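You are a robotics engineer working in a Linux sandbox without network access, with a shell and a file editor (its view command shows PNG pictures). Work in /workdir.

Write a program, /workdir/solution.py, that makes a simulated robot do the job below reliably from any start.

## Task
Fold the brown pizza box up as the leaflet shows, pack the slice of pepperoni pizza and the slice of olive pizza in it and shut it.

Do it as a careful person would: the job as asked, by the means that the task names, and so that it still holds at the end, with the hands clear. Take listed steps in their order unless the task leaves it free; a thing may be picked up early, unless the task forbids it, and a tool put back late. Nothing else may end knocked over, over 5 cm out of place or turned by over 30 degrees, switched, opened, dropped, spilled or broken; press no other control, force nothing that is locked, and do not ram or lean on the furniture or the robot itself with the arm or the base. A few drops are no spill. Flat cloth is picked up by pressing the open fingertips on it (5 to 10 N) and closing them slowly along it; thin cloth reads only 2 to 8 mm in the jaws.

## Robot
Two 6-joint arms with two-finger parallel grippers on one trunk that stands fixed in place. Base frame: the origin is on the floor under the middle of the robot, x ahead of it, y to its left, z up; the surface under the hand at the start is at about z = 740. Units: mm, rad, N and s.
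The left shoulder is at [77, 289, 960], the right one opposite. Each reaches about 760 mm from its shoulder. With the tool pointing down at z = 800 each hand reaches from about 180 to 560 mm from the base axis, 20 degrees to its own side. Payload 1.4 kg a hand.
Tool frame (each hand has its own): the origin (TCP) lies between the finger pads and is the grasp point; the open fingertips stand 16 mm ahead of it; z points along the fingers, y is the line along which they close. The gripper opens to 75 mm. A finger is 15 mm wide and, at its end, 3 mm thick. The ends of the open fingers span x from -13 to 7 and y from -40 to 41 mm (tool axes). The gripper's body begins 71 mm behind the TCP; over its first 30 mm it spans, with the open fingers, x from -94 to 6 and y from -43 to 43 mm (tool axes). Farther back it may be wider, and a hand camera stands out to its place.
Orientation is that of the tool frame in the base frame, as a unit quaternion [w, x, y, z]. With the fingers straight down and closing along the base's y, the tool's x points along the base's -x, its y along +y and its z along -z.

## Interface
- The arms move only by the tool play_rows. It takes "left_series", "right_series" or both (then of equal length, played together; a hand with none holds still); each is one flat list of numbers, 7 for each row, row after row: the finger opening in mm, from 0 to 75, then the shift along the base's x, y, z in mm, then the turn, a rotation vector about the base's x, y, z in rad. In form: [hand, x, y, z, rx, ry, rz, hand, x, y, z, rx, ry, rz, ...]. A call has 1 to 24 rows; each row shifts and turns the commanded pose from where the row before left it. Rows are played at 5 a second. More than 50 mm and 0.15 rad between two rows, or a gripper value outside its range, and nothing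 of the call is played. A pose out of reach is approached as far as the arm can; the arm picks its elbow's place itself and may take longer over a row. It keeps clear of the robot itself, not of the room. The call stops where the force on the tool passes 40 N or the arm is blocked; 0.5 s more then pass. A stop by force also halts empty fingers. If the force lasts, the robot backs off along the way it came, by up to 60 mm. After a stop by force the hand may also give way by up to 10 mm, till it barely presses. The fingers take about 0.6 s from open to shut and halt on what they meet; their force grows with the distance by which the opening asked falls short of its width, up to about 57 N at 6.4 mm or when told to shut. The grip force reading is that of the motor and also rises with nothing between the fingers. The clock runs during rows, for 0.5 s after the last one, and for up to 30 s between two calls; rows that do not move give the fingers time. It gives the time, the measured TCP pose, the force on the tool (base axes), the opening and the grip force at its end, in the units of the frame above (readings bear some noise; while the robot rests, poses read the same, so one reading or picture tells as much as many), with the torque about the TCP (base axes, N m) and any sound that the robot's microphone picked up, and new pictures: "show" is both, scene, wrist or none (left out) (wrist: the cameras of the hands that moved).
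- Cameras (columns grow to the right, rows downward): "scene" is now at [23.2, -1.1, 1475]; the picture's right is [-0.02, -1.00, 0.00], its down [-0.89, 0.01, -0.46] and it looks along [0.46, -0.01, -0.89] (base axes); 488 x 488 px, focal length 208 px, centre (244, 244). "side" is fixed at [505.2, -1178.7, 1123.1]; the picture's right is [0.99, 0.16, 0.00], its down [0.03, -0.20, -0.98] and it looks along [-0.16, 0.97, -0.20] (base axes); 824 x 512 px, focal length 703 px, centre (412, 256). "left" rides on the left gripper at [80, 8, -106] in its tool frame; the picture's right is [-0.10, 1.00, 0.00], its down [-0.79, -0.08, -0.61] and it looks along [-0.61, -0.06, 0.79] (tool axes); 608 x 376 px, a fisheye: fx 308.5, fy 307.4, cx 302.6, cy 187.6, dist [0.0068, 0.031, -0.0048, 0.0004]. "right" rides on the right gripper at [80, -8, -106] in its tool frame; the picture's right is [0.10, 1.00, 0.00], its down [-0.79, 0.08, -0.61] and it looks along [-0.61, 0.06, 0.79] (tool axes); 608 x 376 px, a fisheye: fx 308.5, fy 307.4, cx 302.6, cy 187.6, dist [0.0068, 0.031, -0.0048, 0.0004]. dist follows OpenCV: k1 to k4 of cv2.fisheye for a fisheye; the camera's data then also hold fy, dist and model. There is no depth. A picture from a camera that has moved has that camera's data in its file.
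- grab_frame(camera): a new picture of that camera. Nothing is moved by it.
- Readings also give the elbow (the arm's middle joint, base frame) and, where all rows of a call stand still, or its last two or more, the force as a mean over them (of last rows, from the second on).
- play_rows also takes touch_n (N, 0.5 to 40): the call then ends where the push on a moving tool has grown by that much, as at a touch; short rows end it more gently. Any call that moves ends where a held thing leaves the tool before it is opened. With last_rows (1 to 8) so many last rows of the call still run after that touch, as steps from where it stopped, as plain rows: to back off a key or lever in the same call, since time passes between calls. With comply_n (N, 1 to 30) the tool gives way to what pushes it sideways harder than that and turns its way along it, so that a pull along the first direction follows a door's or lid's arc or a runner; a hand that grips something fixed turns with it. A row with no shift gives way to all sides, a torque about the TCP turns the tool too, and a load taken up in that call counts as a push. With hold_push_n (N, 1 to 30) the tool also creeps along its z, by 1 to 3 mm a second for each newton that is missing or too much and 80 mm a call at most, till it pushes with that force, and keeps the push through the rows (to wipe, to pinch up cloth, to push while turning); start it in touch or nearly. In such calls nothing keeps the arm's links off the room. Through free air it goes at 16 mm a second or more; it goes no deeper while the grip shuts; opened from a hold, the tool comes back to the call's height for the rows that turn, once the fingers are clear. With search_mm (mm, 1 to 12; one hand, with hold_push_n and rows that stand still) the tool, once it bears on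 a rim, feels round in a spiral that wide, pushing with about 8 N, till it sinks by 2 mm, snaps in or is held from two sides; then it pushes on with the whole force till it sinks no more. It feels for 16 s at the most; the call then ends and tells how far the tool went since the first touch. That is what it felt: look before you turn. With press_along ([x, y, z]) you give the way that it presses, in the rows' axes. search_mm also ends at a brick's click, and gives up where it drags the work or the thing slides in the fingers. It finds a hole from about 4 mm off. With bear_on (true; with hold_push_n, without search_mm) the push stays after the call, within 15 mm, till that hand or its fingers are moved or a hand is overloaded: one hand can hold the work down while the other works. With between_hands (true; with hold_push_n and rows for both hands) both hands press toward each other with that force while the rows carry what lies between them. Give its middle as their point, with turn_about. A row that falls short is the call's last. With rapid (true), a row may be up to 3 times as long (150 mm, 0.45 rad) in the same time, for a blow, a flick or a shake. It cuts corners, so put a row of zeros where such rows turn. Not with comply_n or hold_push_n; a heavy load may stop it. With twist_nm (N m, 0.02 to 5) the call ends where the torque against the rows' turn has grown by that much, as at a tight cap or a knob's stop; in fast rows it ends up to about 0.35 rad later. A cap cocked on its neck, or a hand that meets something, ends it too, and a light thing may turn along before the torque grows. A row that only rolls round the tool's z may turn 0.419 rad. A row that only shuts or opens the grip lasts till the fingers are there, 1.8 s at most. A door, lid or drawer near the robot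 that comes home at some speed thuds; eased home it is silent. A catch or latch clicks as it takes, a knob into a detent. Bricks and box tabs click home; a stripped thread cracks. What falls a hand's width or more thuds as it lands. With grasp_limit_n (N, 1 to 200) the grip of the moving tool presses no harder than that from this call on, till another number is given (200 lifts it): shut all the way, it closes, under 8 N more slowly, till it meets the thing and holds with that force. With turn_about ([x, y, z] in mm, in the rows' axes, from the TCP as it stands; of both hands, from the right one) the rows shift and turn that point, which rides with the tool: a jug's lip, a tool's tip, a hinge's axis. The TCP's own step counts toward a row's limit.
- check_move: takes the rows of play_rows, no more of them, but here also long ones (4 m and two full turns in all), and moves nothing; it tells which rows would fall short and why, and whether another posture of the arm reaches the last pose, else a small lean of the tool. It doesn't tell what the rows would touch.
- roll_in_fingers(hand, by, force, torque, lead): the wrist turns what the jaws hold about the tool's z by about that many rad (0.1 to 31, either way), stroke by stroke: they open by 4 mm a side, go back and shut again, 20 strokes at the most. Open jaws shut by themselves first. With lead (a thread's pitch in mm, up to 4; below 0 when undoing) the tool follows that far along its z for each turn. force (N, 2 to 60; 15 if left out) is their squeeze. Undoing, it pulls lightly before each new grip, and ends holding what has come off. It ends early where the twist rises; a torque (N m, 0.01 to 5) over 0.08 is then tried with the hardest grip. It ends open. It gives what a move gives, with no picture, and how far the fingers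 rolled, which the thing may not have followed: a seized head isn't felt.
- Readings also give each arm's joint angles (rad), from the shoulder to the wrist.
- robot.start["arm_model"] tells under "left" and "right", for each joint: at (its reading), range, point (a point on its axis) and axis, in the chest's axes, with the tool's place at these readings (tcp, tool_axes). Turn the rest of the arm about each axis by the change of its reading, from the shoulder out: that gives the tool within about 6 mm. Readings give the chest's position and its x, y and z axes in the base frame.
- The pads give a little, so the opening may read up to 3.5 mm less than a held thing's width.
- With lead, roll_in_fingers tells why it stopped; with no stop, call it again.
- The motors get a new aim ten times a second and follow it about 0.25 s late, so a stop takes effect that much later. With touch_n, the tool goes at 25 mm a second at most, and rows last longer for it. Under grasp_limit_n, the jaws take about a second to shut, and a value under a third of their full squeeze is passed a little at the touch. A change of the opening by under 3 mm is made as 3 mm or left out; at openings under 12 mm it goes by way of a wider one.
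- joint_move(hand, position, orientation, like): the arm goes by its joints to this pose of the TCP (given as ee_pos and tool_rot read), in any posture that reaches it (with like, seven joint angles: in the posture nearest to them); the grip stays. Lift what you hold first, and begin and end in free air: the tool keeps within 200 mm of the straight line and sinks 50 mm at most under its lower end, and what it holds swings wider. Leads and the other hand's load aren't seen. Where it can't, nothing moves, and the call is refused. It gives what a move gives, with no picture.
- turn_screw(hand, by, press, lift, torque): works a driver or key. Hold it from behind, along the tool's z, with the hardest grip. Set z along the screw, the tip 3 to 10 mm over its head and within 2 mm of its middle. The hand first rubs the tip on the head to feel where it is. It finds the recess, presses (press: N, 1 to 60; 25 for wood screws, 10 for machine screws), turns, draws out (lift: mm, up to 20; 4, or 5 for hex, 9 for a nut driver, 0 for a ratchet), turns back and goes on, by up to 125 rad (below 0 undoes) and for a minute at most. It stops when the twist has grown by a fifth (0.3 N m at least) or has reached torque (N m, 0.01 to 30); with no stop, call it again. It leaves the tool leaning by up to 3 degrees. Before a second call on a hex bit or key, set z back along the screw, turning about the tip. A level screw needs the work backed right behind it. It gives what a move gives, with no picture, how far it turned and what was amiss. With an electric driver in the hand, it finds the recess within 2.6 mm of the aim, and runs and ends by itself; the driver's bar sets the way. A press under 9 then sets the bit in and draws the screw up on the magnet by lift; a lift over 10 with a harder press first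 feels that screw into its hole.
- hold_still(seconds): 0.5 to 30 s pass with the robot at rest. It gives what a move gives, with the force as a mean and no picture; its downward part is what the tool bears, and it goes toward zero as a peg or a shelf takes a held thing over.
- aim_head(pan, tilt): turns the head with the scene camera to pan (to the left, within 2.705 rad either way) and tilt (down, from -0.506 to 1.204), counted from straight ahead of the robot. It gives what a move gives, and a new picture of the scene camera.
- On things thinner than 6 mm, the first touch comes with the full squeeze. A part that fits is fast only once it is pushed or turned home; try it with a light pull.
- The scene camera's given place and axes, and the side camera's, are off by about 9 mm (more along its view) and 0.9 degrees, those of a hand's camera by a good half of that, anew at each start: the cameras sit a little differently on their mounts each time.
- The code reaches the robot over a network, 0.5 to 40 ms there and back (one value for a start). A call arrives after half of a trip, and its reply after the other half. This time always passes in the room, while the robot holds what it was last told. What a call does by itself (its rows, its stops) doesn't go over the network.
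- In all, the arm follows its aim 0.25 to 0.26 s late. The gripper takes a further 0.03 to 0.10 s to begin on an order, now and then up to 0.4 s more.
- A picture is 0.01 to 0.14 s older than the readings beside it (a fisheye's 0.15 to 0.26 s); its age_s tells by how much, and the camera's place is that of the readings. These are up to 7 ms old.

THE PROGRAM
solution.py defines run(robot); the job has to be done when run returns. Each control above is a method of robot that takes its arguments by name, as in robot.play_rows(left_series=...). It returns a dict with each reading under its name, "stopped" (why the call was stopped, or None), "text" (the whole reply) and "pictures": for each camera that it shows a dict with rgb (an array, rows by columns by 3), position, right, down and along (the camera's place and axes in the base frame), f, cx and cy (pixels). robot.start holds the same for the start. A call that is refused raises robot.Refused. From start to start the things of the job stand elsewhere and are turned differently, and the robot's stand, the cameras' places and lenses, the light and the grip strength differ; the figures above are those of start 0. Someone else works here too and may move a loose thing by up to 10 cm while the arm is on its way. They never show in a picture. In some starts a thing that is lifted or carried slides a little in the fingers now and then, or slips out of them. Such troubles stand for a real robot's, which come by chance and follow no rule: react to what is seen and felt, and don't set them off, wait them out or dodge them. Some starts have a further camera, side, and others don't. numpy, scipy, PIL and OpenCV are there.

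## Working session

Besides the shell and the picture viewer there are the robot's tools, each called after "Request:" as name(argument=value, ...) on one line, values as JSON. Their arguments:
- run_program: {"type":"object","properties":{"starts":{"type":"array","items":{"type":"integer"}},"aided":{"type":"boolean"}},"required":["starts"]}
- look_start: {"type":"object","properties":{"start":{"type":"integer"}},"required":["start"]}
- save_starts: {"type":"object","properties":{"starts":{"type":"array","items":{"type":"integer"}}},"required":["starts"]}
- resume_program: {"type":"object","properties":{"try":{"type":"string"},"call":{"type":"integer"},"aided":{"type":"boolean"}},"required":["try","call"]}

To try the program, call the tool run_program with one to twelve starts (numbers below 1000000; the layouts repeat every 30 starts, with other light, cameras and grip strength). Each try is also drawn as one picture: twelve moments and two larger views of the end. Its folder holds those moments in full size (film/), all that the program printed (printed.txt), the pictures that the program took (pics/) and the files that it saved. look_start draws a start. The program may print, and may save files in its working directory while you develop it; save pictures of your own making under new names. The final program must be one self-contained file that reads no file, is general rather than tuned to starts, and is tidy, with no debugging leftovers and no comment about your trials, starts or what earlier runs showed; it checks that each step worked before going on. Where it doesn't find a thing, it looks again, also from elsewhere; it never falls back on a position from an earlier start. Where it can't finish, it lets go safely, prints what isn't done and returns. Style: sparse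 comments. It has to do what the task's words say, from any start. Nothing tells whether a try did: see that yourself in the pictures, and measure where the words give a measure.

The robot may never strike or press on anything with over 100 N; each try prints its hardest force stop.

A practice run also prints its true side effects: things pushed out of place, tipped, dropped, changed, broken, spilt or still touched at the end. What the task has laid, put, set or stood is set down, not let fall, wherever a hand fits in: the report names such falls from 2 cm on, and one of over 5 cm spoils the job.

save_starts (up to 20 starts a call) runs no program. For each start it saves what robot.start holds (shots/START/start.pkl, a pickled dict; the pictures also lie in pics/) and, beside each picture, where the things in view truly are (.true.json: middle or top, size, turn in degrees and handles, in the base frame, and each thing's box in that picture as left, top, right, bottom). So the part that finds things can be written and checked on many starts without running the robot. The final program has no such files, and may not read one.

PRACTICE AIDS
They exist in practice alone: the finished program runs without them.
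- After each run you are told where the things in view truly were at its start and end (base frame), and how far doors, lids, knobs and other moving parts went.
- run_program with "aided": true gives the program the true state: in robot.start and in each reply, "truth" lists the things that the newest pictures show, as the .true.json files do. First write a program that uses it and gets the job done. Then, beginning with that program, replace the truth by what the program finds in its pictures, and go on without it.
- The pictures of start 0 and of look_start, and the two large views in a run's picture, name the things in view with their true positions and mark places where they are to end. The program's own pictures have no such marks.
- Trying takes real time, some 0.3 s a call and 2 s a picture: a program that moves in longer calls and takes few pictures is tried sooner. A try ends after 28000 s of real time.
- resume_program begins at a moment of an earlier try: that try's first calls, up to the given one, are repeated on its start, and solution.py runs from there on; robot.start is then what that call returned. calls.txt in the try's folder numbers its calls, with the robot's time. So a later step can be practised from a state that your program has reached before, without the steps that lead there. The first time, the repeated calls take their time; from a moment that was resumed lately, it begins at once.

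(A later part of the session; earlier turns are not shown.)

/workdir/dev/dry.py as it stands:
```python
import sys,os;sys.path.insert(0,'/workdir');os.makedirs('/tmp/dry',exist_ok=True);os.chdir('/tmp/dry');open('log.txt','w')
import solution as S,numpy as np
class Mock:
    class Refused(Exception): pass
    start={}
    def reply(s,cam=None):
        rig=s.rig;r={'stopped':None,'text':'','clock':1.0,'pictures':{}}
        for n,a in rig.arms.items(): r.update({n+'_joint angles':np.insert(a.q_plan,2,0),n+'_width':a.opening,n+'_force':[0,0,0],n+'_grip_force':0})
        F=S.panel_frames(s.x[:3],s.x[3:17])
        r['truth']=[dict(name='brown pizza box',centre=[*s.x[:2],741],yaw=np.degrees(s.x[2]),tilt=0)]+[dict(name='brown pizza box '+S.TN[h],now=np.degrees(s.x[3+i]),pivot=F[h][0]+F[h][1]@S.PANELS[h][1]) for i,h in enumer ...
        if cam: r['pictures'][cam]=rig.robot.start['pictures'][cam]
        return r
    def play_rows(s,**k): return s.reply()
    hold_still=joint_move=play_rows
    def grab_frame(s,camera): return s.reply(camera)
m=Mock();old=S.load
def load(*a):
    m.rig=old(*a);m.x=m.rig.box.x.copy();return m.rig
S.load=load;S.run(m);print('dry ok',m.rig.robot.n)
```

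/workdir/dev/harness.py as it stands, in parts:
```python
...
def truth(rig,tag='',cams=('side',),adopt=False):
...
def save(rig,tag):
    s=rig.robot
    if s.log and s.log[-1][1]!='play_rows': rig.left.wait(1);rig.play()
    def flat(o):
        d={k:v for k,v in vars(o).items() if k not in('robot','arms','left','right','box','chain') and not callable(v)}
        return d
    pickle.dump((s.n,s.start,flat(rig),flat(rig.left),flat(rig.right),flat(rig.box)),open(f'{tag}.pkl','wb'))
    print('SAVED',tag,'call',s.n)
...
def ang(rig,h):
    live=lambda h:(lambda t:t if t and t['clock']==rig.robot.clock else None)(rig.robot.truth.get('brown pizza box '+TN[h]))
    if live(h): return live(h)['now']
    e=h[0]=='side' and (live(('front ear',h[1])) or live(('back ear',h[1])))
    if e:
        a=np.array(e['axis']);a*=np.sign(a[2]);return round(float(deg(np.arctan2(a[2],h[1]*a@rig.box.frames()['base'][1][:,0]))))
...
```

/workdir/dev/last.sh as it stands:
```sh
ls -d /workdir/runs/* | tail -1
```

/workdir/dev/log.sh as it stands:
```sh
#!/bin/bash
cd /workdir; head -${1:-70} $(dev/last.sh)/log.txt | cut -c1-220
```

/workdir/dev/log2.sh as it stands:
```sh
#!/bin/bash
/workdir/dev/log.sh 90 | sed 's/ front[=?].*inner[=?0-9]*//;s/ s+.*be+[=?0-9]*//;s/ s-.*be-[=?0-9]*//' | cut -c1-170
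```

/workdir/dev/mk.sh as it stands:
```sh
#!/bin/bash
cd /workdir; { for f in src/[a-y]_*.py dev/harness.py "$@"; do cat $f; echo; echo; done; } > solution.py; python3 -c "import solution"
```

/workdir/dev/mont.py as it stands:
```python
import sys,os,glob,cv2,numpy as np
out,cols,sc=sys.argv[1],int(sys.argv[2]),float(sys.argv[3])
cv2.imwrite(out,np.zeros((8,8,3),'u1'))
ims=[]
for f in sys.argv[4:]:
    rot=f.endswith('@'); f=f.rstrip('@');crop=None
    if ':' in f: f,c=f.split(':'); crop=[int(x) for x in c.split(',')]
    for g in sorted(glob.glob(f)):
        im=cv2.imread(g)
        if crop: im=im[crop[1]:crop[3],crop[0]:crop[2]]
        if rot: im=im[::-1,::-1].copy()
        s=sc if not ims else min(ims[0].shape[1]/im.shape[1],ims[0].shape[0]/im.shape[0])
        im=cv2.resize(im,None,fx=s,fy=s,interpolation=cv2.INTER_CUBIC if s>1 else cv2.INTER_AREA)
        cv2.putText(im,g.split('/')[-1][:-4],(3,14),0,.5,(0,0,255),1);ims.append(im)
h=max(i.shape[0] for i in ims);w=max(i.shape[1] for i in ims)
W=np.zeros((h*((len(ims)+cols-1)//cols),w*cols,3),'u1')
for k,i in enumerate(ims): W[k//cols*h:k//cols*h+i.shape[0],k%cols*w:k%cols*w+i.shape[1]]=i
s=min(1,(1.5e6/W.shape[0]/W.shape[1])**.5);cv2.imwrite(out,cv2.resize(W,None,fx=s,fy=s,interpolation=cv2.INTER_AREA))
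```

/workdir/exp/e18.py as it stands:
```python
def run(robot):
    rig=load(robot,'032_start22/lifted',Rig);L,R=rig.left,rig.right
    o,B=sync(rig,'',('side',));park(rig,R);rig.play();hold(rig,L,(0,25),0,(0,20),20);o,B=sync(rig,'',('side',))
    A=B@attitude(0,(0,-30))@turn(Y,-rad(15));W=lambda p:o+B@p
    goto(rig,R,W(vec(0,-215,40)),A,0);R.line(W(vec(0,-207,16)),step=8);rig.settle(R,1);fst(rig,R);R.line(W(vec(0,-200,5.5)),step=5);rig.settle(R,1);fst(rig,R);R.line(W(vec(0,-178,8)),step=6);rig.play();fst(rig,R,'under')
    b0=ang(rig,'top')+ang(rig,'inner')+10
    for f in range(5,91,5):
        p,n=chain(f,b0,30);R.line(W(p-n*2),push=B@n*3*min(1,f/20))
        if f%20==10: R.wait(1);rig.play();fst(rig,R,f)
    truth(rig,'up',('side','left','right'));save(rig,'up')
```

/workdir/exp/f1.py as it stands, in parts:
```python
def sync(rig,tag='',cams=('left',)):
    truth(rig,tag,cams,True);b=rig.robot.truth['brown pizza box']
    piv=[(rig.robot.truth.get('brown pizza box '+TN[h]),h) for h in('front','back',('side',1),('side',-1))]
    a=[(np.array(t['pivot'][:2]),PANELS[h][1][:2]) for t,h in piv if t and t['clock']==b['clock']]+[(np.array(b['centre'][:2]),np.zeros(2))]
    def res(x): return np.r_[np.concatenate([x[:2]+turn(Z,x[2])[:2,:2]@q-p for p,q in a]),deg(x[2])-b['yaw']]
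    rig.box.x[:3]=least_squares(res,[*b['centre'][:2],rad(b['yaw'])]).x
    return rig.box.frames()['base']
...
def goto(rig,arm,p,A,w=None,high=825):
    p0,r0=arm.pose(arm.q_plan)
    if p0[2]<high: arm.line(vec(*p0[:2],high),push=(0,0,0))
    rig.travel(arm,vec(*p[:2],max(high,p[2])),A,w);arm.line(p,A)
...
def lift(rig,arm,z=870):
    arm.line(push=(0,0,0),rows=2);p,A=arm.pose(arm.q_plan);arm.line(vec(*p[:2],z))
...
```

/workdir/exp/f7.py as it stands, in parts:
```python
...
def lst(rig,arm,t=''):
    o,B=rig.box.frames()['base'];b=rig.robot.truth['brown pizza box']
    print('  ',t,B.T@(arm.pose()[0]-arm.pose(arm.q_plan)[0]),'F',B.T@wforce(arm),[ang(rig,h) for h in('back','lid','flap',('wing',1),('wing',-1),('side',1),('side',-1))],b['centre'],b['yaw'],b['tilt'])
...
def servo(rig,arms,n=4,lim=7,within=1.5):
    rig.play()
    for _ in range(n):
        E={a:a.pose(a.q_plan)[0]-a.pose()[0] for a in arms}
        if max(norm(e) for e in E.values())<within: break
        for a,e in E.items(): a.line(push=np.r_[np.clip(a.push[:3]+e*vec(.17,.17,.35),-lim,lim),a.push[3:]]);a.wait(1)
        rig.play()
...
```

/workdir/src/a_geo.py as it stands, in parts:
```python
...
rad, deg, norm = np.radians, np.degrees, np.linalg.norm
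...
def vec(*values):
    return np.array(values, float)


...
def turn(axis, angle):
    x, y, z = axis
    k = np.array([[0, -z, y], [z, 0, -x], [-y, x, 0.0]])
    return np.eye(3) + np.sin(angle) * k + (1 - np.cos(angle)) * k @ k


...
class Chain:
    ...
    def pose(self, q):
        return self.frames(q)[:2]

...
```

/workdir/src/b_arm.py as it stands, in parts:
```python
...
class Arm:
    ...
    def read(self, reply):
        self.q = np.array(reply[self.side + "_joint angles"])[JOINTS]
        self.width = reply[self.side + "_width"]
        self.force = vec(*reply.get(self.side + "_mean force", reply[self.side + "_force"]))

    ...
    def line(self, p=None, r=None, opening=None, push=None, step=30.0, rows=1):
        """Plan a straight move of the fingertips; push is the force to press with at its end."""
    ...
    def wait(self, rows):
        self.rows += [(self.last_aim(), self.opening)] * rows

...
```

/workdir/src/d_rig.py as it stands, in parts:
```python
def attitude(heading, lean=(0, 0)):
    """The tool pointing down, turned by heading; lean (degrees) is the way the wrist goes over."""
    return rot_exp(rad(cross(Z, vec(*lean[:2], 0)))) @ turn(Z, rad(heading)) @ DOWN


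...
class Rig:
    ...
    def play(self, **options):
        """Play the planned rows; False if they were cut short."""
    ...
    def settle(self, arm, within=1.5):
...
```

```bash
cd /workdir && dev/log2.sh
```

```text
T 446 734s stroke: box [398.0, 76.0, 742.0] -2.0 t0 w+=71 w-=92
   ('swept', 180, 22) pin [-52.3   3.3] out [-27.    3.5] lean -0.5 w 22.8 g 0.0 F [  1.6 -26.4] ang 172.0 [398.0, 76.0, 742.0] -2.0 0
T 453 747s : box [398.0, 76.0, 742.0] -2.0 t0 w+=172 w-=92
T 455 751s stroke: box [398.0, 76.0, 742.0] -2.0 t0 w+=94 w-=92
   light pin [-20.3   4.2] out [42.8  1.8] lean 2.2 w 60.7 g 10.2 F [ -3.2 -17.2] ang 0.3 [398.0, 79.0, 742.0] -2.0 0
   ('stuck', 51, 56) pin [-16.4   3.5] out [26.8 31.7] lean -33.1 w 49.2 g 4.8 F [ -2.4 -23.9] ang 50.6 [398.0, 79.0, 742.0] -2.0 0
T 460 768s stroke: box [398.0, 77.0, 742.0] -2.0 t0 flap=21 w+=94 w-=92
   light pin [-32.1   4. ] out [38.1  2.4] lean 1.3 w 67.7 g 8.4 F [ -2.6 -13. ] ang 22.0 [398.0, 77.0, 742.0] -2.0 0
   ('stuck', 84, 51) pin [-29.   3.] out [10.3 27.4] lean -31.9 w 43.7 g 0.0 F [ -3.7 -23.8] ang 87.5 [398.0, 77.0, 742.0] -2.0 0
   ('swept', 115, 32) pin [-28.2   3. ] out [-0.  21.7] lean -33.7 w 31.4 g 0.1 F [ -4.6 -23.6] ang 106.9 [398.0, 77.0, 742.0] -2.0 0
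T 469 786s : box [398.0, 77.0, 742.0] -2.0 t0 flap=107 w+=94 w-=92
T 471 789s stroke: box [398.0, 76.0, 742.0] -2.0 t0 flap=54 w+=94 w-=92
SAVED flat call 472
T 473 790s : box [398.0, 76.0, 742.0] -2.0 t0 flap=54 w+=94 w-=92
T 485 806s tilt: box [398.0, 73.0, 755.0] -2.0 t8 back? lid=-1 flap=54 w+=94 w-=92
   under [-0.   1.  -1.2] F [ 0.7 -1.2 -1.3] [None, -0.8, 54.4, 93.7, 91.5, 89.5, 89.2] [397.0, 73.0, 755.0] -2.0 8
T 491 815s : box [397.0, 74.0, 742.0] -2.0 t0 back? lid=8 flap=56 w+=94 w-=92
    [ 2.7  1.7 -4. ] F [-0.4 -0.8  1. ] [None, 7.6, 55.7, 93.7, 91.5, 89.5, 89.2] [397.0, 74.0, 742.0] -2.0 0
   15 [2.2 0.4 1.9] F [ 0.2 -1.   1.1] [None, 9.4, 55.5, 93.7, 91.5, 89.5, 89.3] [397.0, 74.0, 743.0] -2.0 1
   30 [2.4 0.7 0.7] F [-0.3 -1.4  1.5] [None, 13.6, 54.6, 93.7, 91.5, 89.5, 89.3] [397.0, 74.0, 744.0] -2.0 1
   45 [ 2.3 -2.6  2.9] F [-1.3 -1.  -1. ] [None, 14.5, 54.6, 93.7, 91.5, 89.5, 89.3] [397.0, 74.0, 743.0] -2.0 1
   60 [ 1.8 -4.4  2.9] F [-0.7 -0.7 -1.5] [None, 13.6, 54.5, 93.7, 91.5, 89.5, 89.3] [397.0, 74.0, 743.0] -2.0 1
   75 [ 0.4 -4.7 -0. ] F [ 0.1 -0.   0.1] [None, 12.0, 54.5, 93.7, 91.5, 89.5, 89.3] [397.0, 74.0, 743.0] -2.0 1
   90 [ 0.6 -4.4 -0.7] F [-0.1 -0.9 -2.6] [None, 11.3, 54.5, 93.7, 91.5, 89.5, 89.3] [397.0, 74.0, 743.0] -2.0 1
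   10 [-0.2 -3.6  1.9] F [ 1.1 -0.9  1. ] [90.5, 10.4, 54.5, 93.7, 91.5, 89.5, 89.3] [397.0, 74.0, 742.0] -2.0 0
   20 [ 1.5 -2.1  4.2] F [ 0.3 -3.3 -4.6] [90.5, 19.6, 54.4, 93.7, 91.5, 89.5, 89.3] [397.0, 74.0, 742.0] -2.0 0
  [500] the right forearm leant on something, up to 5 N 
   30 [ 2.  17.   1.6] F [ 0.3 -8.9 -9.3] [90.5, 19.9, 52.9, 93.7, 91.5, 89.5, 89.3] [397.0, 74.0, 741.0] -2.0 0
T 503 826s : box [397.0, 74.0, 741.0] -2.0 t0 back=90 lid=20 flap=53 w+=94 w-=92
  [504] the right forearm leant on something, up to 4 N 
SAVED back call 504
T 505 826s : box [397.0, 74.0, 741.0] -2.0 t0 back=90 lid=20 flap=53 w+=94 w-=92
  [506] the right forearm leant on something, up to 6 N 
   rolled [-4.2 -6.8 -7. ] F [0.6 1.7 2.9] [90.5, 23.3, 42.1, 93.7, 91.4, 89.5, 89.3] [409.0, 61.0, 742.0] -7.0 0
   38 [ 1.4 -0.7  2. ] F [ 1.  -1.2  0.9] [90.5, 33.9, 42.1, 93.7, 91.4, 89.5, 89.3] [406.0, 66.0, 742.0] -6.0 0
   46 [ 1.5 -0.9  1.5] F [ 0.1 -2.4 -3.5] [90.5, 42.8, 42.1, 93.7, 91.4, 89.5, 89.3] [407.0, 66.0, 741.0] -6.0 0
   54 [ 0.7 -0.4  2.7] F [ 0.4 -2.9 -4.7] [90.5, 50.6, 42.1, 93.7, 91.4, 89.5, 89.3] [407.0, 66.0, 741.0] -6.0 0
   60 [-0.  -0.6  3.6] F [ 0.5 -2.8 -5.1] [90.5, 56.5, 42.1, 93.7, 91.4, 89.5, 89.3] [407.0, 66.0, 741.0] -6.0 0
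   alone [ 0.2 -0.7  3.6] F [ 0.4 -2.7 -5.1] [90.5, 56.5, 42.1, 93.7, 91.4, 89.5, 89.3] [407.0, 66.0, 741.0] -6.0 0
T 514 835s : box [407.0, 66.0, 741.0] -6.0 t0 back=90 lid=56 flap=42 w+=94 w-=91
SAVED l60 call 515
```

```bash
cd /workdir
cat >> exp/f7.py <<'E'
def flapat(l,f,rho):
    d=lambda a:vec(0,np.cos(rad(a)),np.sin(rad(a)))
    return vec(0,91.5,48.2)+173.1*d(90+l)+rho*d(90+l+f)-1.4*d(180+l+f),d(180+l+f)
E
cat > exp/e39.py <<'E'
def run(robot):
    rig=load(robot,'058_start22/l60',Rig);L,R=rig.left,rig.right
    o,B=sync(rig,'',('side',));W=lambda *p:o+B@vec(*p)
    AL=lambda l:B@attitude(0,(0,l));AR=B@attitude(0,(0,-35))@turn(Y,-rad(5));f0=ang(rig,'flap');l0=ang(rig,'lid')
    def put(l,f,F,off=0,**k):
        p,n=flapat(l,f,24);R.line(W(*(p-n*off))-B[:,1]*2,AR,0,push=B@n*F,**k)
    goto(rig,R,W(*flapat(l0,f0,24)[0])+Z*25,AR,0);put(l0,f0,0,6,step=8);rig.settle(R)
    for l,f,F in((l0,f0+8,.3),(l0+1,58,.7),(l0+3,68,1.3)): put(l,f,F,rows=2);R.wait(1);rig.play(grasp_limit_n=20);lst(rig,R,(l,f))
    p,A=L.pose(L.q_plan);L.line(p+B@vec(0,25,30),push=(0,0,0));L.line(W(0,110,90));L.line(W(0,103,41),step=12);rig.settle(L);L.line(W(0,95.5,41),step=4);rig.play();lst(rig,L,'backstop')
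    for l,f,F in((64,80,2.5),(68,92,3.6),(72,104,4.5),(76,104,4.5),(79.5,101,4)):
        put(l,f,F,rows=3);L.line(push=-B[:,1]*F*np.sin(rad(l+f-90)),rows=3);R.wait(1);rig.play();lst(rig,R,(l,f));servo(rig,(L,R),2,within=3);lst(rig,R,'R');lst(rig,L,'L')
    truth(rig,'',('right','left','side'));save(rig,'tucked')
    p,A=R.pose(R.q_plan);R.line(p+B@vec(0,-15,3),push=(0,0,0),rows=3);L.line(push=(0,0,0),rows=3);R.line(W(0,-100,105));rig.play();lst(rig,R,'let go')
    R.line(W(0,-65,100),B@attitude(0,(0,-15))@turn(Y,-rad(5)));R.line(W(0,-65,78),step=8);R.line(W(0,-65,50),push=(0,0,-4),step=5);R.line(push=(0,0,-8),rows=2);rig.play();lst(rig,R,'pressed')
    lift(rig,R,870);L.line(W(0,115,41));lift(rig,L,870);rig.play();truth(rig,'',('right','left','side'));rig.robot.hold_still(seconds=20);lst(rig,R,'later');save(rig,'shut')
E
dev/mk.sh exp/f[1-7].py exp/e39.py && python3 dev/dry.py 2>&1 | tail -3
```

```text
dry ok 539
```

Request:
resume_program(try="058_start22", call=515, aided=true)

```text
start 22: the program ran to its end; ended at 894 s after 37 calls; force stops 0; side effects: none; picture: runs/059_start22/film.png
truly, at the start (base frame, mm): brown pizza box middle [331.0, 124.0, 741.0], turned 3.0 degrees; slice of pepperoni pizza middle [505.0, -343.0, 761.0], turned -105.0 degrees; brown pizza box inside top [330.0, 125.0, 743.0], turned 3.0 degrees; slice of olive pizza middle [513.0, -236.0, 761.0], turned 77.0 degrees; brown pizza box front wall middle [336.0, 8.0, 741.0], turned to -0.0 degrees (shut 90.0, open 0.0); brown pizza box left side middle [220.0, 119.0, 741.0], turned to 0.0 degrees (shut 90.0, open 0.0); brown pizza box wall top middle [337.0, -19.0, 741.0], turned to -0.0 degrees (shut 90.0, open 0.0); brown pizza box left front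 ear middle [225.0, 1.0, 741.0], turned to -0.0 degrees (shut 90.0, open 0.0); brown pizza box right side middle [441.0, 129.0, 741.0], turned to 0.0 degrees (shut 90.0, open 0.0); wooden serving board middle [509.0, -290.0, 746.0], turned -5.0 degrees; brown pizza box inner wall middle [338.0, -46.0, 741.0], turned to 0.0 degrees (shut 90.0, open 0.0); brown pizza box back wall middle [325.0, 239.0, 741.0], turned to -0.0 degrees (shut 90.0, open 0.0); brown pizza box right front ear middle [446.0, 11.0, 741.0], turned to -0.0 degrees (shut 90.0, open 0.0); brown pizza box left back ear middle [215.0, 234.0, 741.0], turned to 0.0 degrees (shut 90.0, open 0.0); brown pizza box right back ear middle [436.0, 244.0, 741.0], turned to 0.0 degrees (shut 90.0, open 0.0); brown pizza box lid middle [320.0, 350.0, 741.0], turned to 0.0 degrees (shut 90.0, open 0.0)
truly, at the end (base frame, mm): brown pizza box middle [403.0, 16.0, 741.0], turned -5.0 degrees; slice of pepperoni pizza middle [505.0, -343.0, 761.0], turned -105.0 degrees; brown pizza box inside top [403.0, 18.0, 743.0], turned -5.0 degrees; slice of olive pizza middle [513.0, -236.0, 761.0], turned 77.0 degrees; brown pizza box lid middle [414.0, 153.0, 863.0], turned to 33.6 degrees (shut 90.0, open 0.0); brown pizza box lid flap middle [414.0, 151.0, 962.0], turned to 54.5 degrees (shut 90.0, open 0.0); brown pizza box right lid wing middle [493.0, 128.0, 869.0], turned to 93.6 degrees (shut 90.0, open 0.0); brown pizza box left lid wing middle [332.0, 142.0, 869.0], turned to 91.4 degrees (shut 90.0, open 0.0); brown pizza box wall top middle [395.0, -72.0, 790.0], turned to 89.5 degrees (shut 90.0, open 0.0); brown pizza box inner wall middle [395.0, -68.0, 766.0], turned to 89.7 degrees (shut 90.0, open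 0.0); brown pizza box front wall middle [395.0, -75.0, 766.0], turned to 89.4 degrees (shut 90.0, open 0.0); brown pizza box back wall middle [412.0, 124.0, 759.0], turned to 47.9 degrees (shut 90.0, open 0.0); brown pizza box left front ear middle [338.0, -67.0, 766.0], turned to 89.6 degrees (shut 90.0, open 0.0); brown pizza box left side middle [316.0, 24.0, 766.0], turned to 89.3 degrees (shut 90.0, open 0.0); brown pizza box right side middle [489.0, 9.0, 766.0], turned to 89.5 degrees (shut 90.0, open 0.0); brown pizza box right back ear middle [470.0, 101.0, 766.0], turned to 86.9 degrees (shut 90.0, open 0.0)
truly, parts that move: brown pizza box front wall turns from 90 (shut) to 0 (open) degrees: -0 at the start, -0 to 90.5 on the way, 89.4 at the end; brown pizza box left side turns from 90 (shut) to 0 (open) degrees: 0 at the start, 0 to 89.3 on the way, 89.3 at the end; brown pizza box wall top turns from 90 (shut) to 0 (open) degrees: -0 at the start, -0 to 90.9 on the way, 89.5 at the end; brown pizza box left front ear turns from 90 (shut) to 0 (open) degrees: -0 at the start, -0 to 89.6 on the way, 89.6 at the end; brown pizza box right side turns from 90 (shut) to 0 (open) degrees: 0 at the start, 0 to 89.5 on the way, 89.5 at the end; brown pizza box inner wall turns from 90 (shut) to 0 (open) degrees: 0 at the start, 0 to 89.7 on the way, 89.7 at the end; brown pizza box back wall turns from 90 (shut) to 0 (open) degrees: -0 at the start, -1.8 to 90.5 on the way, 47.9 at the end; brown pizza box right front ear turns from 90 (shut) to 0 (open) degrees: -0 at the start, -0 to -0 on the way, -0 at the end
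```

```bash
cd /workdir && dev/log2.sh
```

```text
T 516 836s : box [407.0, 66.0, 741.0] -6.0 t0 back=90 lid=56 flap=42 w+=94 w-=91
   (56.5, 50.1) [-0.1 -1.5  2.5] F [ 0.4  2.7 -2.8] [90.5, 56.7, 42.2, 93.7, 91.4, 89.5, 89.3] [407.0, 66.0, 741.0] -6.0 0
   (57.5, 58) [ 0.2 -0.5  1.7] F [ 0.5  2.  -2.1] [90.5, 57.1, 50.0, 93.7, 91.4, 89.5, 89.3] [407.0, 66.0, 741.0] -6.0 0
   (59.5, 68) [ 0.1 -0.4  1.6] F [ 0.5  1.1 -1. ] [90.5, 58.9, 59.9, 93.7, 91.4, 89.5, 89.3] [407.0, 66.0, 741.0] -7.0 0
   backstop [-0.1 -0.3 -0.4] F [ 0.4 -1.3 -0.8] [90.4, 58.9, 59.9, 93.6, 91.4, 89.5, 89.3] [407.0, 67.0, 741.0] -7.0 0
   (64, 80) [-1.2  1.   1.6] F [0.3 0.9 0.1] [90.5, 62.9, 72.8, 93.6, 91.4, 89.5, 89.3] [407.0, 67.0, 741.0] -7.0 0
   R [-1.2  1.   1.6] F [0.3 0.9 0.1] [90.5, 62.9, 72.8, 93.6, 91.4, 89.5, 89.3] [407.0, 67.0, 741.0] -7.0 0
   L [-0.1 -0.8 -0. ] F [ 0.3 -3.2 -1.1] [90.5, 62.9, 72.8, 93.6, 91.4, 89.5, 89.3] [407.0, 67.0, 741.0] -7.0 0
   (68, 92) [-0.2  2.4  2.9] F [ 0.1  3.5 -1.5] [90.5, 66.3, 87.4, 93.6, 91.4, 89.5, 89.3] [408.0, 65.0, 742.0] -6.0 0
   R [-1.3  1.2 -1.2] F [-0.   2.9 -2.1] [90.5, 67.2, 88.6, 93.6, 91.4, 89.5, 89.3] [407.0, 65.0, 741.0] -7.0 0
   L [ 0.5 -2.5  0.3] F [ 0.3 -3.4 -0.2] [90.5, 67.2, 88.6, 93.6, 91.4, 89.5, 89.3] [407.0, 65.0, 741.0] -7.0 0
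   (72, 104) [ 2.3 14.5 10. ] F [-0.   1.2  0.4] [51.6, 33.6, 54.6, 93.6, 91.4, 89.5, 89.3] [403.0, 19.0, 741.0] -5.0 0
   R [-2.2  3.5 -8.5] F [ 0.3 -0.8  1.9] [47.9, 33.6, 54.6, 93.6, 91.4, 89.5, 89.3] [403.0, 19.0, 741.0] -5.0 0
   L [ 3.2 -2.1 -1.5] F [ 0.4  0.5 -1.4] [47.9, 33.6, 54.6, 93.6, 91.4, 89.5, 89.3] [403.0, 19.0, 741.0] -5.0 0
   (76, 104) [ 2.3 17.1 10.5] F [-0.1 -1.2  2.4] [47.9, 33.6, 54.5, 93.6, 91.4, 89.5, 89.3] [403.0, 17.0, 741.0] -5.0 0
   R [-2.7 -0.4 -9. ] F [ 0.1 -0.1  1.6] [47.9, 33.6, 54.5, 93.6, 91.4, 89.5, 89.3] [403.0, 16.0, 741.0] -5.0 0
   L [ 2.3 -3.4 -1.7] F [-0.3  1.  -0.3] [47.9, 33.6, 54.5, 93.6, 91.4, 89.5, 89.3] [403.0, 16.0, 741.0] -5.0 0
   (79.5, 101) [ 0.7 12.1  7.9] F [-0.   0.3  0.9] [47.9, 33.6, 54.5, 93.6, 91.4, 89.5, 89.3] [403.0, 16.0, 741.0] -5.0 0
   R [-1.2  1.  -2.7] F [ 0.1 -0.5 -0.7] [47.9, 33.6, 54.5, 93.6, 91.4, 89.5, 89.3] [403.0, 16.0, 741.0] -5.0 0
   L [ 0.6 -4.1 -2.2] F [0.2 1.4 0.1] [47.9, 33.6, 54.5, 93.6, 91.4, 89.5, 89.3] [403.0, 16.0, 741.0] -5.0 0
T 543 865s : box [403.0, 16.0, 741.0] -5.0 t0 back=48 lid=34 flap=54 w+=94 w-=91
SAVED tucked call 544
   let go [5.1 5.1 6.1] F [-1.2 -4.2  4.2] [47.9, 33.6, None, 93.6, 91.4, 89.5, 89.3] [403.0, 16.0, 741.0] -5.0 0
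   pressed [-11.7 -18.6 -24.8] F [ 0.2  0.3 -2.7] [47.9, 33.6, None, 93.6, 91.4, 89.5, 89.3] [403.0, 16.0, 741.0] -5.0 0
T 550 873s : box [403.0, 16.0, 741.0] -5.0 t0 back=48 lid=34 flap=54 w+=94 w-=91
   later [6.  0.9 2.9] F [-1.  -1.1  3. ] [47.9, 33.6, 54.5, 93.6, 91.4, 89.5, 89.3] [403.0, 16.0, 741.0] -5.0 0
SAVED shut call 552
```

```bash
cd /workdir
python3 - <<'E'
s=open('/workdir/exp/e39.py').read()
s=s.replace("attitude(0,(0,-35))","attitude(0,(0,-30))").replace("R.line(W(*(p-n*off))-B[:,1]*2,AR,0,push=B@n*F,**k)","R.line(W(*(p-n*off))+B@vec(0,.866,.5)*17,AR,34,push=B@n*F,**k)").replace("[0])+Z*25,AR,0)","[0])+B@vec(0,10,35),AR,34)").replace("(72,104,4.5),(76,104,4.5),(79.5,101,4)","(72,104,4.5),(76,104,4.5),(79,101,4)").replace("R.line(p+B@vec(0,-15,3),push=(0,0,0),rows=3);L.line(push=(0,0,0),rows=3);R.line(W(0,-100,105))","R.line(p+B@vec(0,-10,3),push=(0,0,0),rows=3);L.line(push=(0,0,0),rows=3);R.line(W(0,-85,110));R.line(opening=0,rows=3)")
open('/workdir/exp/e39.py','w').write(s)
E
dev/mk.sh exp/f[1-7].py exp/e39.py && python3 dev/dry.py 2>&1 | tail -3
```

```text
dry ok 539
```

Request:
resume_program(try="058_start22", call=515, aided=true)

```text
start 22: the program ran to its end; ended at 896 s after 37 calls; force stops 0; side effects: none; picture: runs/060_start22/film.png
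truly, at the start (base frame, mm): brown pizza box middle [331.0, 124.0, 741.0], turned 3.0 degrees; slice of pepperoni pizza middle [505.0, -343.0, 761.0], turned -105.0 degrees; brown pizza box inside top [330.0, 125.0, 743.0], turned 3.0 degrees; slice of olive pizza middle [513.0, -236.0, 761.0], turned 77.0 degrees; brown pizza box front wall middle [336.0, 8.0, 741.0], turned to -0.0 degrees (shut 90.0, open 0.0); brown pizza box left side middle [220.0, 119.0, 741.0], turned to 0.0 degrees (shut 90.0, open 0.0); brown pizza box wall top middle [337.0, -19.0, 741.0], turned to -0.0 degrees (shut 90.0, open 0.0); brown pizza box left front ear middle [225.0, 1.0, 741.0], turned to -0.0 degrees (shut 90.0, open 0.0); brown pizza box right side middle [441.0, 129.0, 741.0], turned to 0.0 degrees (shut 90.0, open 0.0); wooden serving board middle [509.0, -290.0, 746.0], turned -5.0 degrees; brown pizza box inner wall middle [338.0, -46.0, 741.0], turned to 0.0 degrees (shut 90.0, open 0.0); brown pizza box back wall middle [325.0, 239.0, 741.0], turned to -0.0 degrees (shut 90.0, open 0.0); brown pizza box right front ear middle [446.0, 11.0, 741.0], turned to -0.0 degrees (shut 90.0, open 0.0); brown pizza box left back ear middle [215.0, 234.0, 741.0], turned to 0.0 degrees (shut 90.0, open 0.0); brown pizza box right back ear middle [436.0, 244.0, 741.0], turned to 0.0 degrees (shut 90.0, open 0.0); brown pizza box lid middle [320.0, 350.0, 741.0], turned to 0.0 degrees (shut 90.0, open 0.0)
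truly, at the end (base frame, mm): brown pizza box middle [407.0, 61.0, 742.0], turned -6.0 degrees; slice of pepperoni pizza middle [505.0, -343.0, 761.0], turned -105.0 degrees; brown pizza box inside top [407.0, 63.0, 743.0], turned -6.0 degrees; slice of olive pizza middle [513.0, -236.0, 761.0], turned 77.0 degrees; brown pizza box wall top middle [398.0, -27.0, 790.0], turned to 89.5 degrees (shut 90.0, open 0.0); brown pizza box inner wall middle [398.0, -23.0, 766.0], turned to 89.7 degrees (shut 90.0, open 0.0); brown pizza box lid middle [407.0, 68.0, 786.0], turned to 94.7 degrees (shut 90.0, open 0.0); brown pizza box front wall middle [397.0, -30.0, 766.0], turned to 89.4 degrees (shut 90.0, open 0.0); brown pizza box lid flap middle [398.0, -19.0, 763.0], turned to 85.0 degrees (shut 90.0, open 0.0); brown pizza box back wall middle [416.0, 153.0, 766.0], turned to 87.5 degrees (shut 90.0, open 0.0); brown pizza box left front ear middle [340.0, -21.0, 766.0], turned to 89.6 degrees (shut 90.0, open 0.0); brown pizza box left back ear middle [356.0, 155.0, 766.0], turned to 89.4 degrees (shut 90.0, open 0.0); brown pizza box left lid wing middle [326.0, 74.0, 767.0], turned to 91.0 degrees (shut 90.0, open 0.0); brown pizza box left side middle [320.0, 70.0, 766.0], turned to 89.6 degrees (shut 90.0, open 0.0); brown pizza box right side middle [493.0, 52.0, 766.0], turned to 89.6 degrees (shut 90.0, open 0.0); pizza box leaflet middle [706.0, 201.0, 873.0], turned -72.0 degrees
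truly, parts that move: brown pizza box front wall turns from 90 (shut) to 0 (open) degrees: -0 at the start, -0 to 89.4 on the way, 89.4 at the end; brown pizza box left side turns from 90 (shut) to 0 (open) degrees: 0 at the start, 0 to 89.6 on the way, 89.6 at the end; brown pizza box wall top turns from 90 (shut) to 0 (open) degrees: -0 at the start, -0 to 89.5 on the way, 89.5 at the end; brown pizza box left front ear turns from 90 (shut) to 0 (open) degrees: -0 at the start, -0 to 89.6 on the way, 89.6 at the end; brown pizza box right side turns from 90 (shut) to 0 (open) degrees: 0 at the start, 0 to 89.6 on the way, 89.6 at the end; brown pizza box inner wall turns from 90 (shut) to 0 (open) degrees: 0 at the start, 0 to 89.7 on the way, 89.7 at the end; brown pizza box back wall turns from 90 (shut) to 0 (open) degrees: -0 at the start, -0 to 90.5 on the way, 87.5 at the end; brown pizza box right front ear turns from 90 (shut) to 0 (open) degrees: -0 at the start, -0 to -0 on the way, -0 at the end
```

```bash
cd /workdir && dev/log2.sh | sed 's/, 93.[67], 91.4, 89.5, 89.3//'; python3 dev/mont.py dev/m.png 3 0.7 "$(dev/last.sh)/v/05[3-9]*"
```

```text
T 516 836s : box [407.0, 66.0, 741.0] -6.0 t0 back=90 lid=56 flap=42 w+=94 w-=91
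   (56.5, 50.1) [-0.4 -1.1 -0.7] F [ 0.4  2.  -3.8] [90.5, 56.9, 47.7] [407.0, 65.0, 741.0] -6.0 0
   (57.5, 58) [-0.4 -0.3  0.3] F [ 0.5  1.6 -3. ] [90.5, 57.5, 55.0] [407.0, 65.0, 741.0] -6.0 0
   (59.5, 68) [-0.  -0.4 -0.1] F [ 0.7  1.5 -2.2] [90.5, 60.2, 58.9] [407.0, 68.0, 741.0] -6.0 0
   backstop [3.1 1.7 0.4] F [ 0.4 -2.5 -2.3] [90.5, 60.0, 59.5] [408.0, 68.0, 741.0] -6.0 0
   (64, 80) [-3.7  0.3  0.5] F [0.7 1.3 0.1] [90.5, 64.1, 71.8] [406.0, 67.0, 742.0] -7.0 0
   R [-1.5 -0.3 -2. ] F [ 1.5  1.6 -0.6] [90.5, 64.6, 75.3] [407.0, 67.0, 741.0] -7.0 0
   L [ 1.8 -0.6  0.6] F [-0.7 -3.  -1.7] [90.5, 64.6, 75.3] [407.0, 67.0, 741.0] -7.0 0
   (68, 92) [0.1 1.4 1.6] F [ 0.2  4.  -2. ] [90.5, 67.2, 88.4] [408.0, 66.0, 742.0] -6.0 0
   R [0.1 1.4 1.6] F [ 0.2  4.  -2. ] [90.5, 67.2, 88.4] [408.0, 66.0, 742.0] -6.0 0
   L [ 1.6 -1.8  0.9] F [ 0.2 -4.2 -0.6] [90.5, 67.2, 88.4] [408.0, 66.0, 742.0] -6.0 0
   (72, 104) [2.6 2.8 4.4] F [ 0.5  6.3 -3.4] [90.4, 70.2, 104.7] [409.0, 65.0, 742.0] -5.0 0
   R [-0.2  0.4 -0.8] F [-0.3  5.  -3.9] [90.4, 71.9, 104.1] [407.0, 65.0, 741.0] -6.0 0
   L [ 0.8 -3.3  1. ] F [-0.  -3.5 -0.4] [90.4, 71.9, 104.1] [407.0, 65.0, 741.0] -6.0 0
   (76, 104) [-0.8  4.2  6.2] F [0.8 3.6 0.8] [90.3, 73.8, 106.8] [407.0, 65.0, 741.0] -6.0 0
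   R [-1.3  2.1 -1.4] F [ 0.7  2.3 -1.1] [90.4, 76.4, 105.3, 93.6, 91.4, 89.4, 89.3] [407.0, 65.0, 741.0] -6.0 0
   L [ 0.9 -3.3  1. ] F [-0.2 -3.4 -0.3] [90.4, 76.4, 105.3, 93.6, 91.4, 89.4, 89.3] [407.0, 65.0, 741.0] -6.0 0
   (79, 101) [-2.1  4.5  5.4] F [0.7 2.9 0.8] [90.2, 77.3, 105.3, 93.6, 91.4, 89.4, 89.3] [407.0, 65.0, 741.0] -6.0 0
   R [-1.4  2.  -0.6] F [ 0.8  1.9 -1.6] [90.3, 79.5, 103.5, 93.6, 91.4, 89.4, 89.3] [407.0, 65.0, 742.0] -6.0 0
   L [ 1.5 -3.4  0.9] F [-0.3 -2.8 -0. ] [90.3, 79.5, 103.5, 93.6, 91.4, 89.4, 89.3] [407.0, 65.0, 742.0] -6.0 0
T 542 864s : box [407.0, 65.0, 742.0] -6.0 t0 back=90 lid=80 flap=104 w+=94 w-=91
SAVED tucked call 543
  [544 stopped] stopped in row 5 (right hand): the held thing left the tool; the commanded pose is now the meas of [8, 8] [420.9, 166.8, 794.9] [397.9, -19.5, 846.8]
   let go [1.2 0.6 3.5] F [-0.2 -1.6  2.8] [86.3, 82.2, 90.8, 93.6, 91.4, 89.4, 89.3] [407.0, 61.0, 741.0] -6.0 0
   pressed [-2.4 -6.2 -7.5] F [-0.   1.  -9.7] [87.6, 94.7, 85.1, 93.2, 91.0, 89.6, 89.6] [407.0, 61.0, 741.0] -6.0 0
T 550 874s : box [407.0, 61.0, 742.0] -6.0 t0 back=88 lid=95 flap=85 w+=93 w-=91
   later [0.3 0.2 4.5] F [-0.1 -0.9  2.4] [87.5, 94.7, 85.0, None, 91.0, 89.6, 89.6] [407.0, 61.0, 742.0] -6.0 0
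SAVED shut call 552
```

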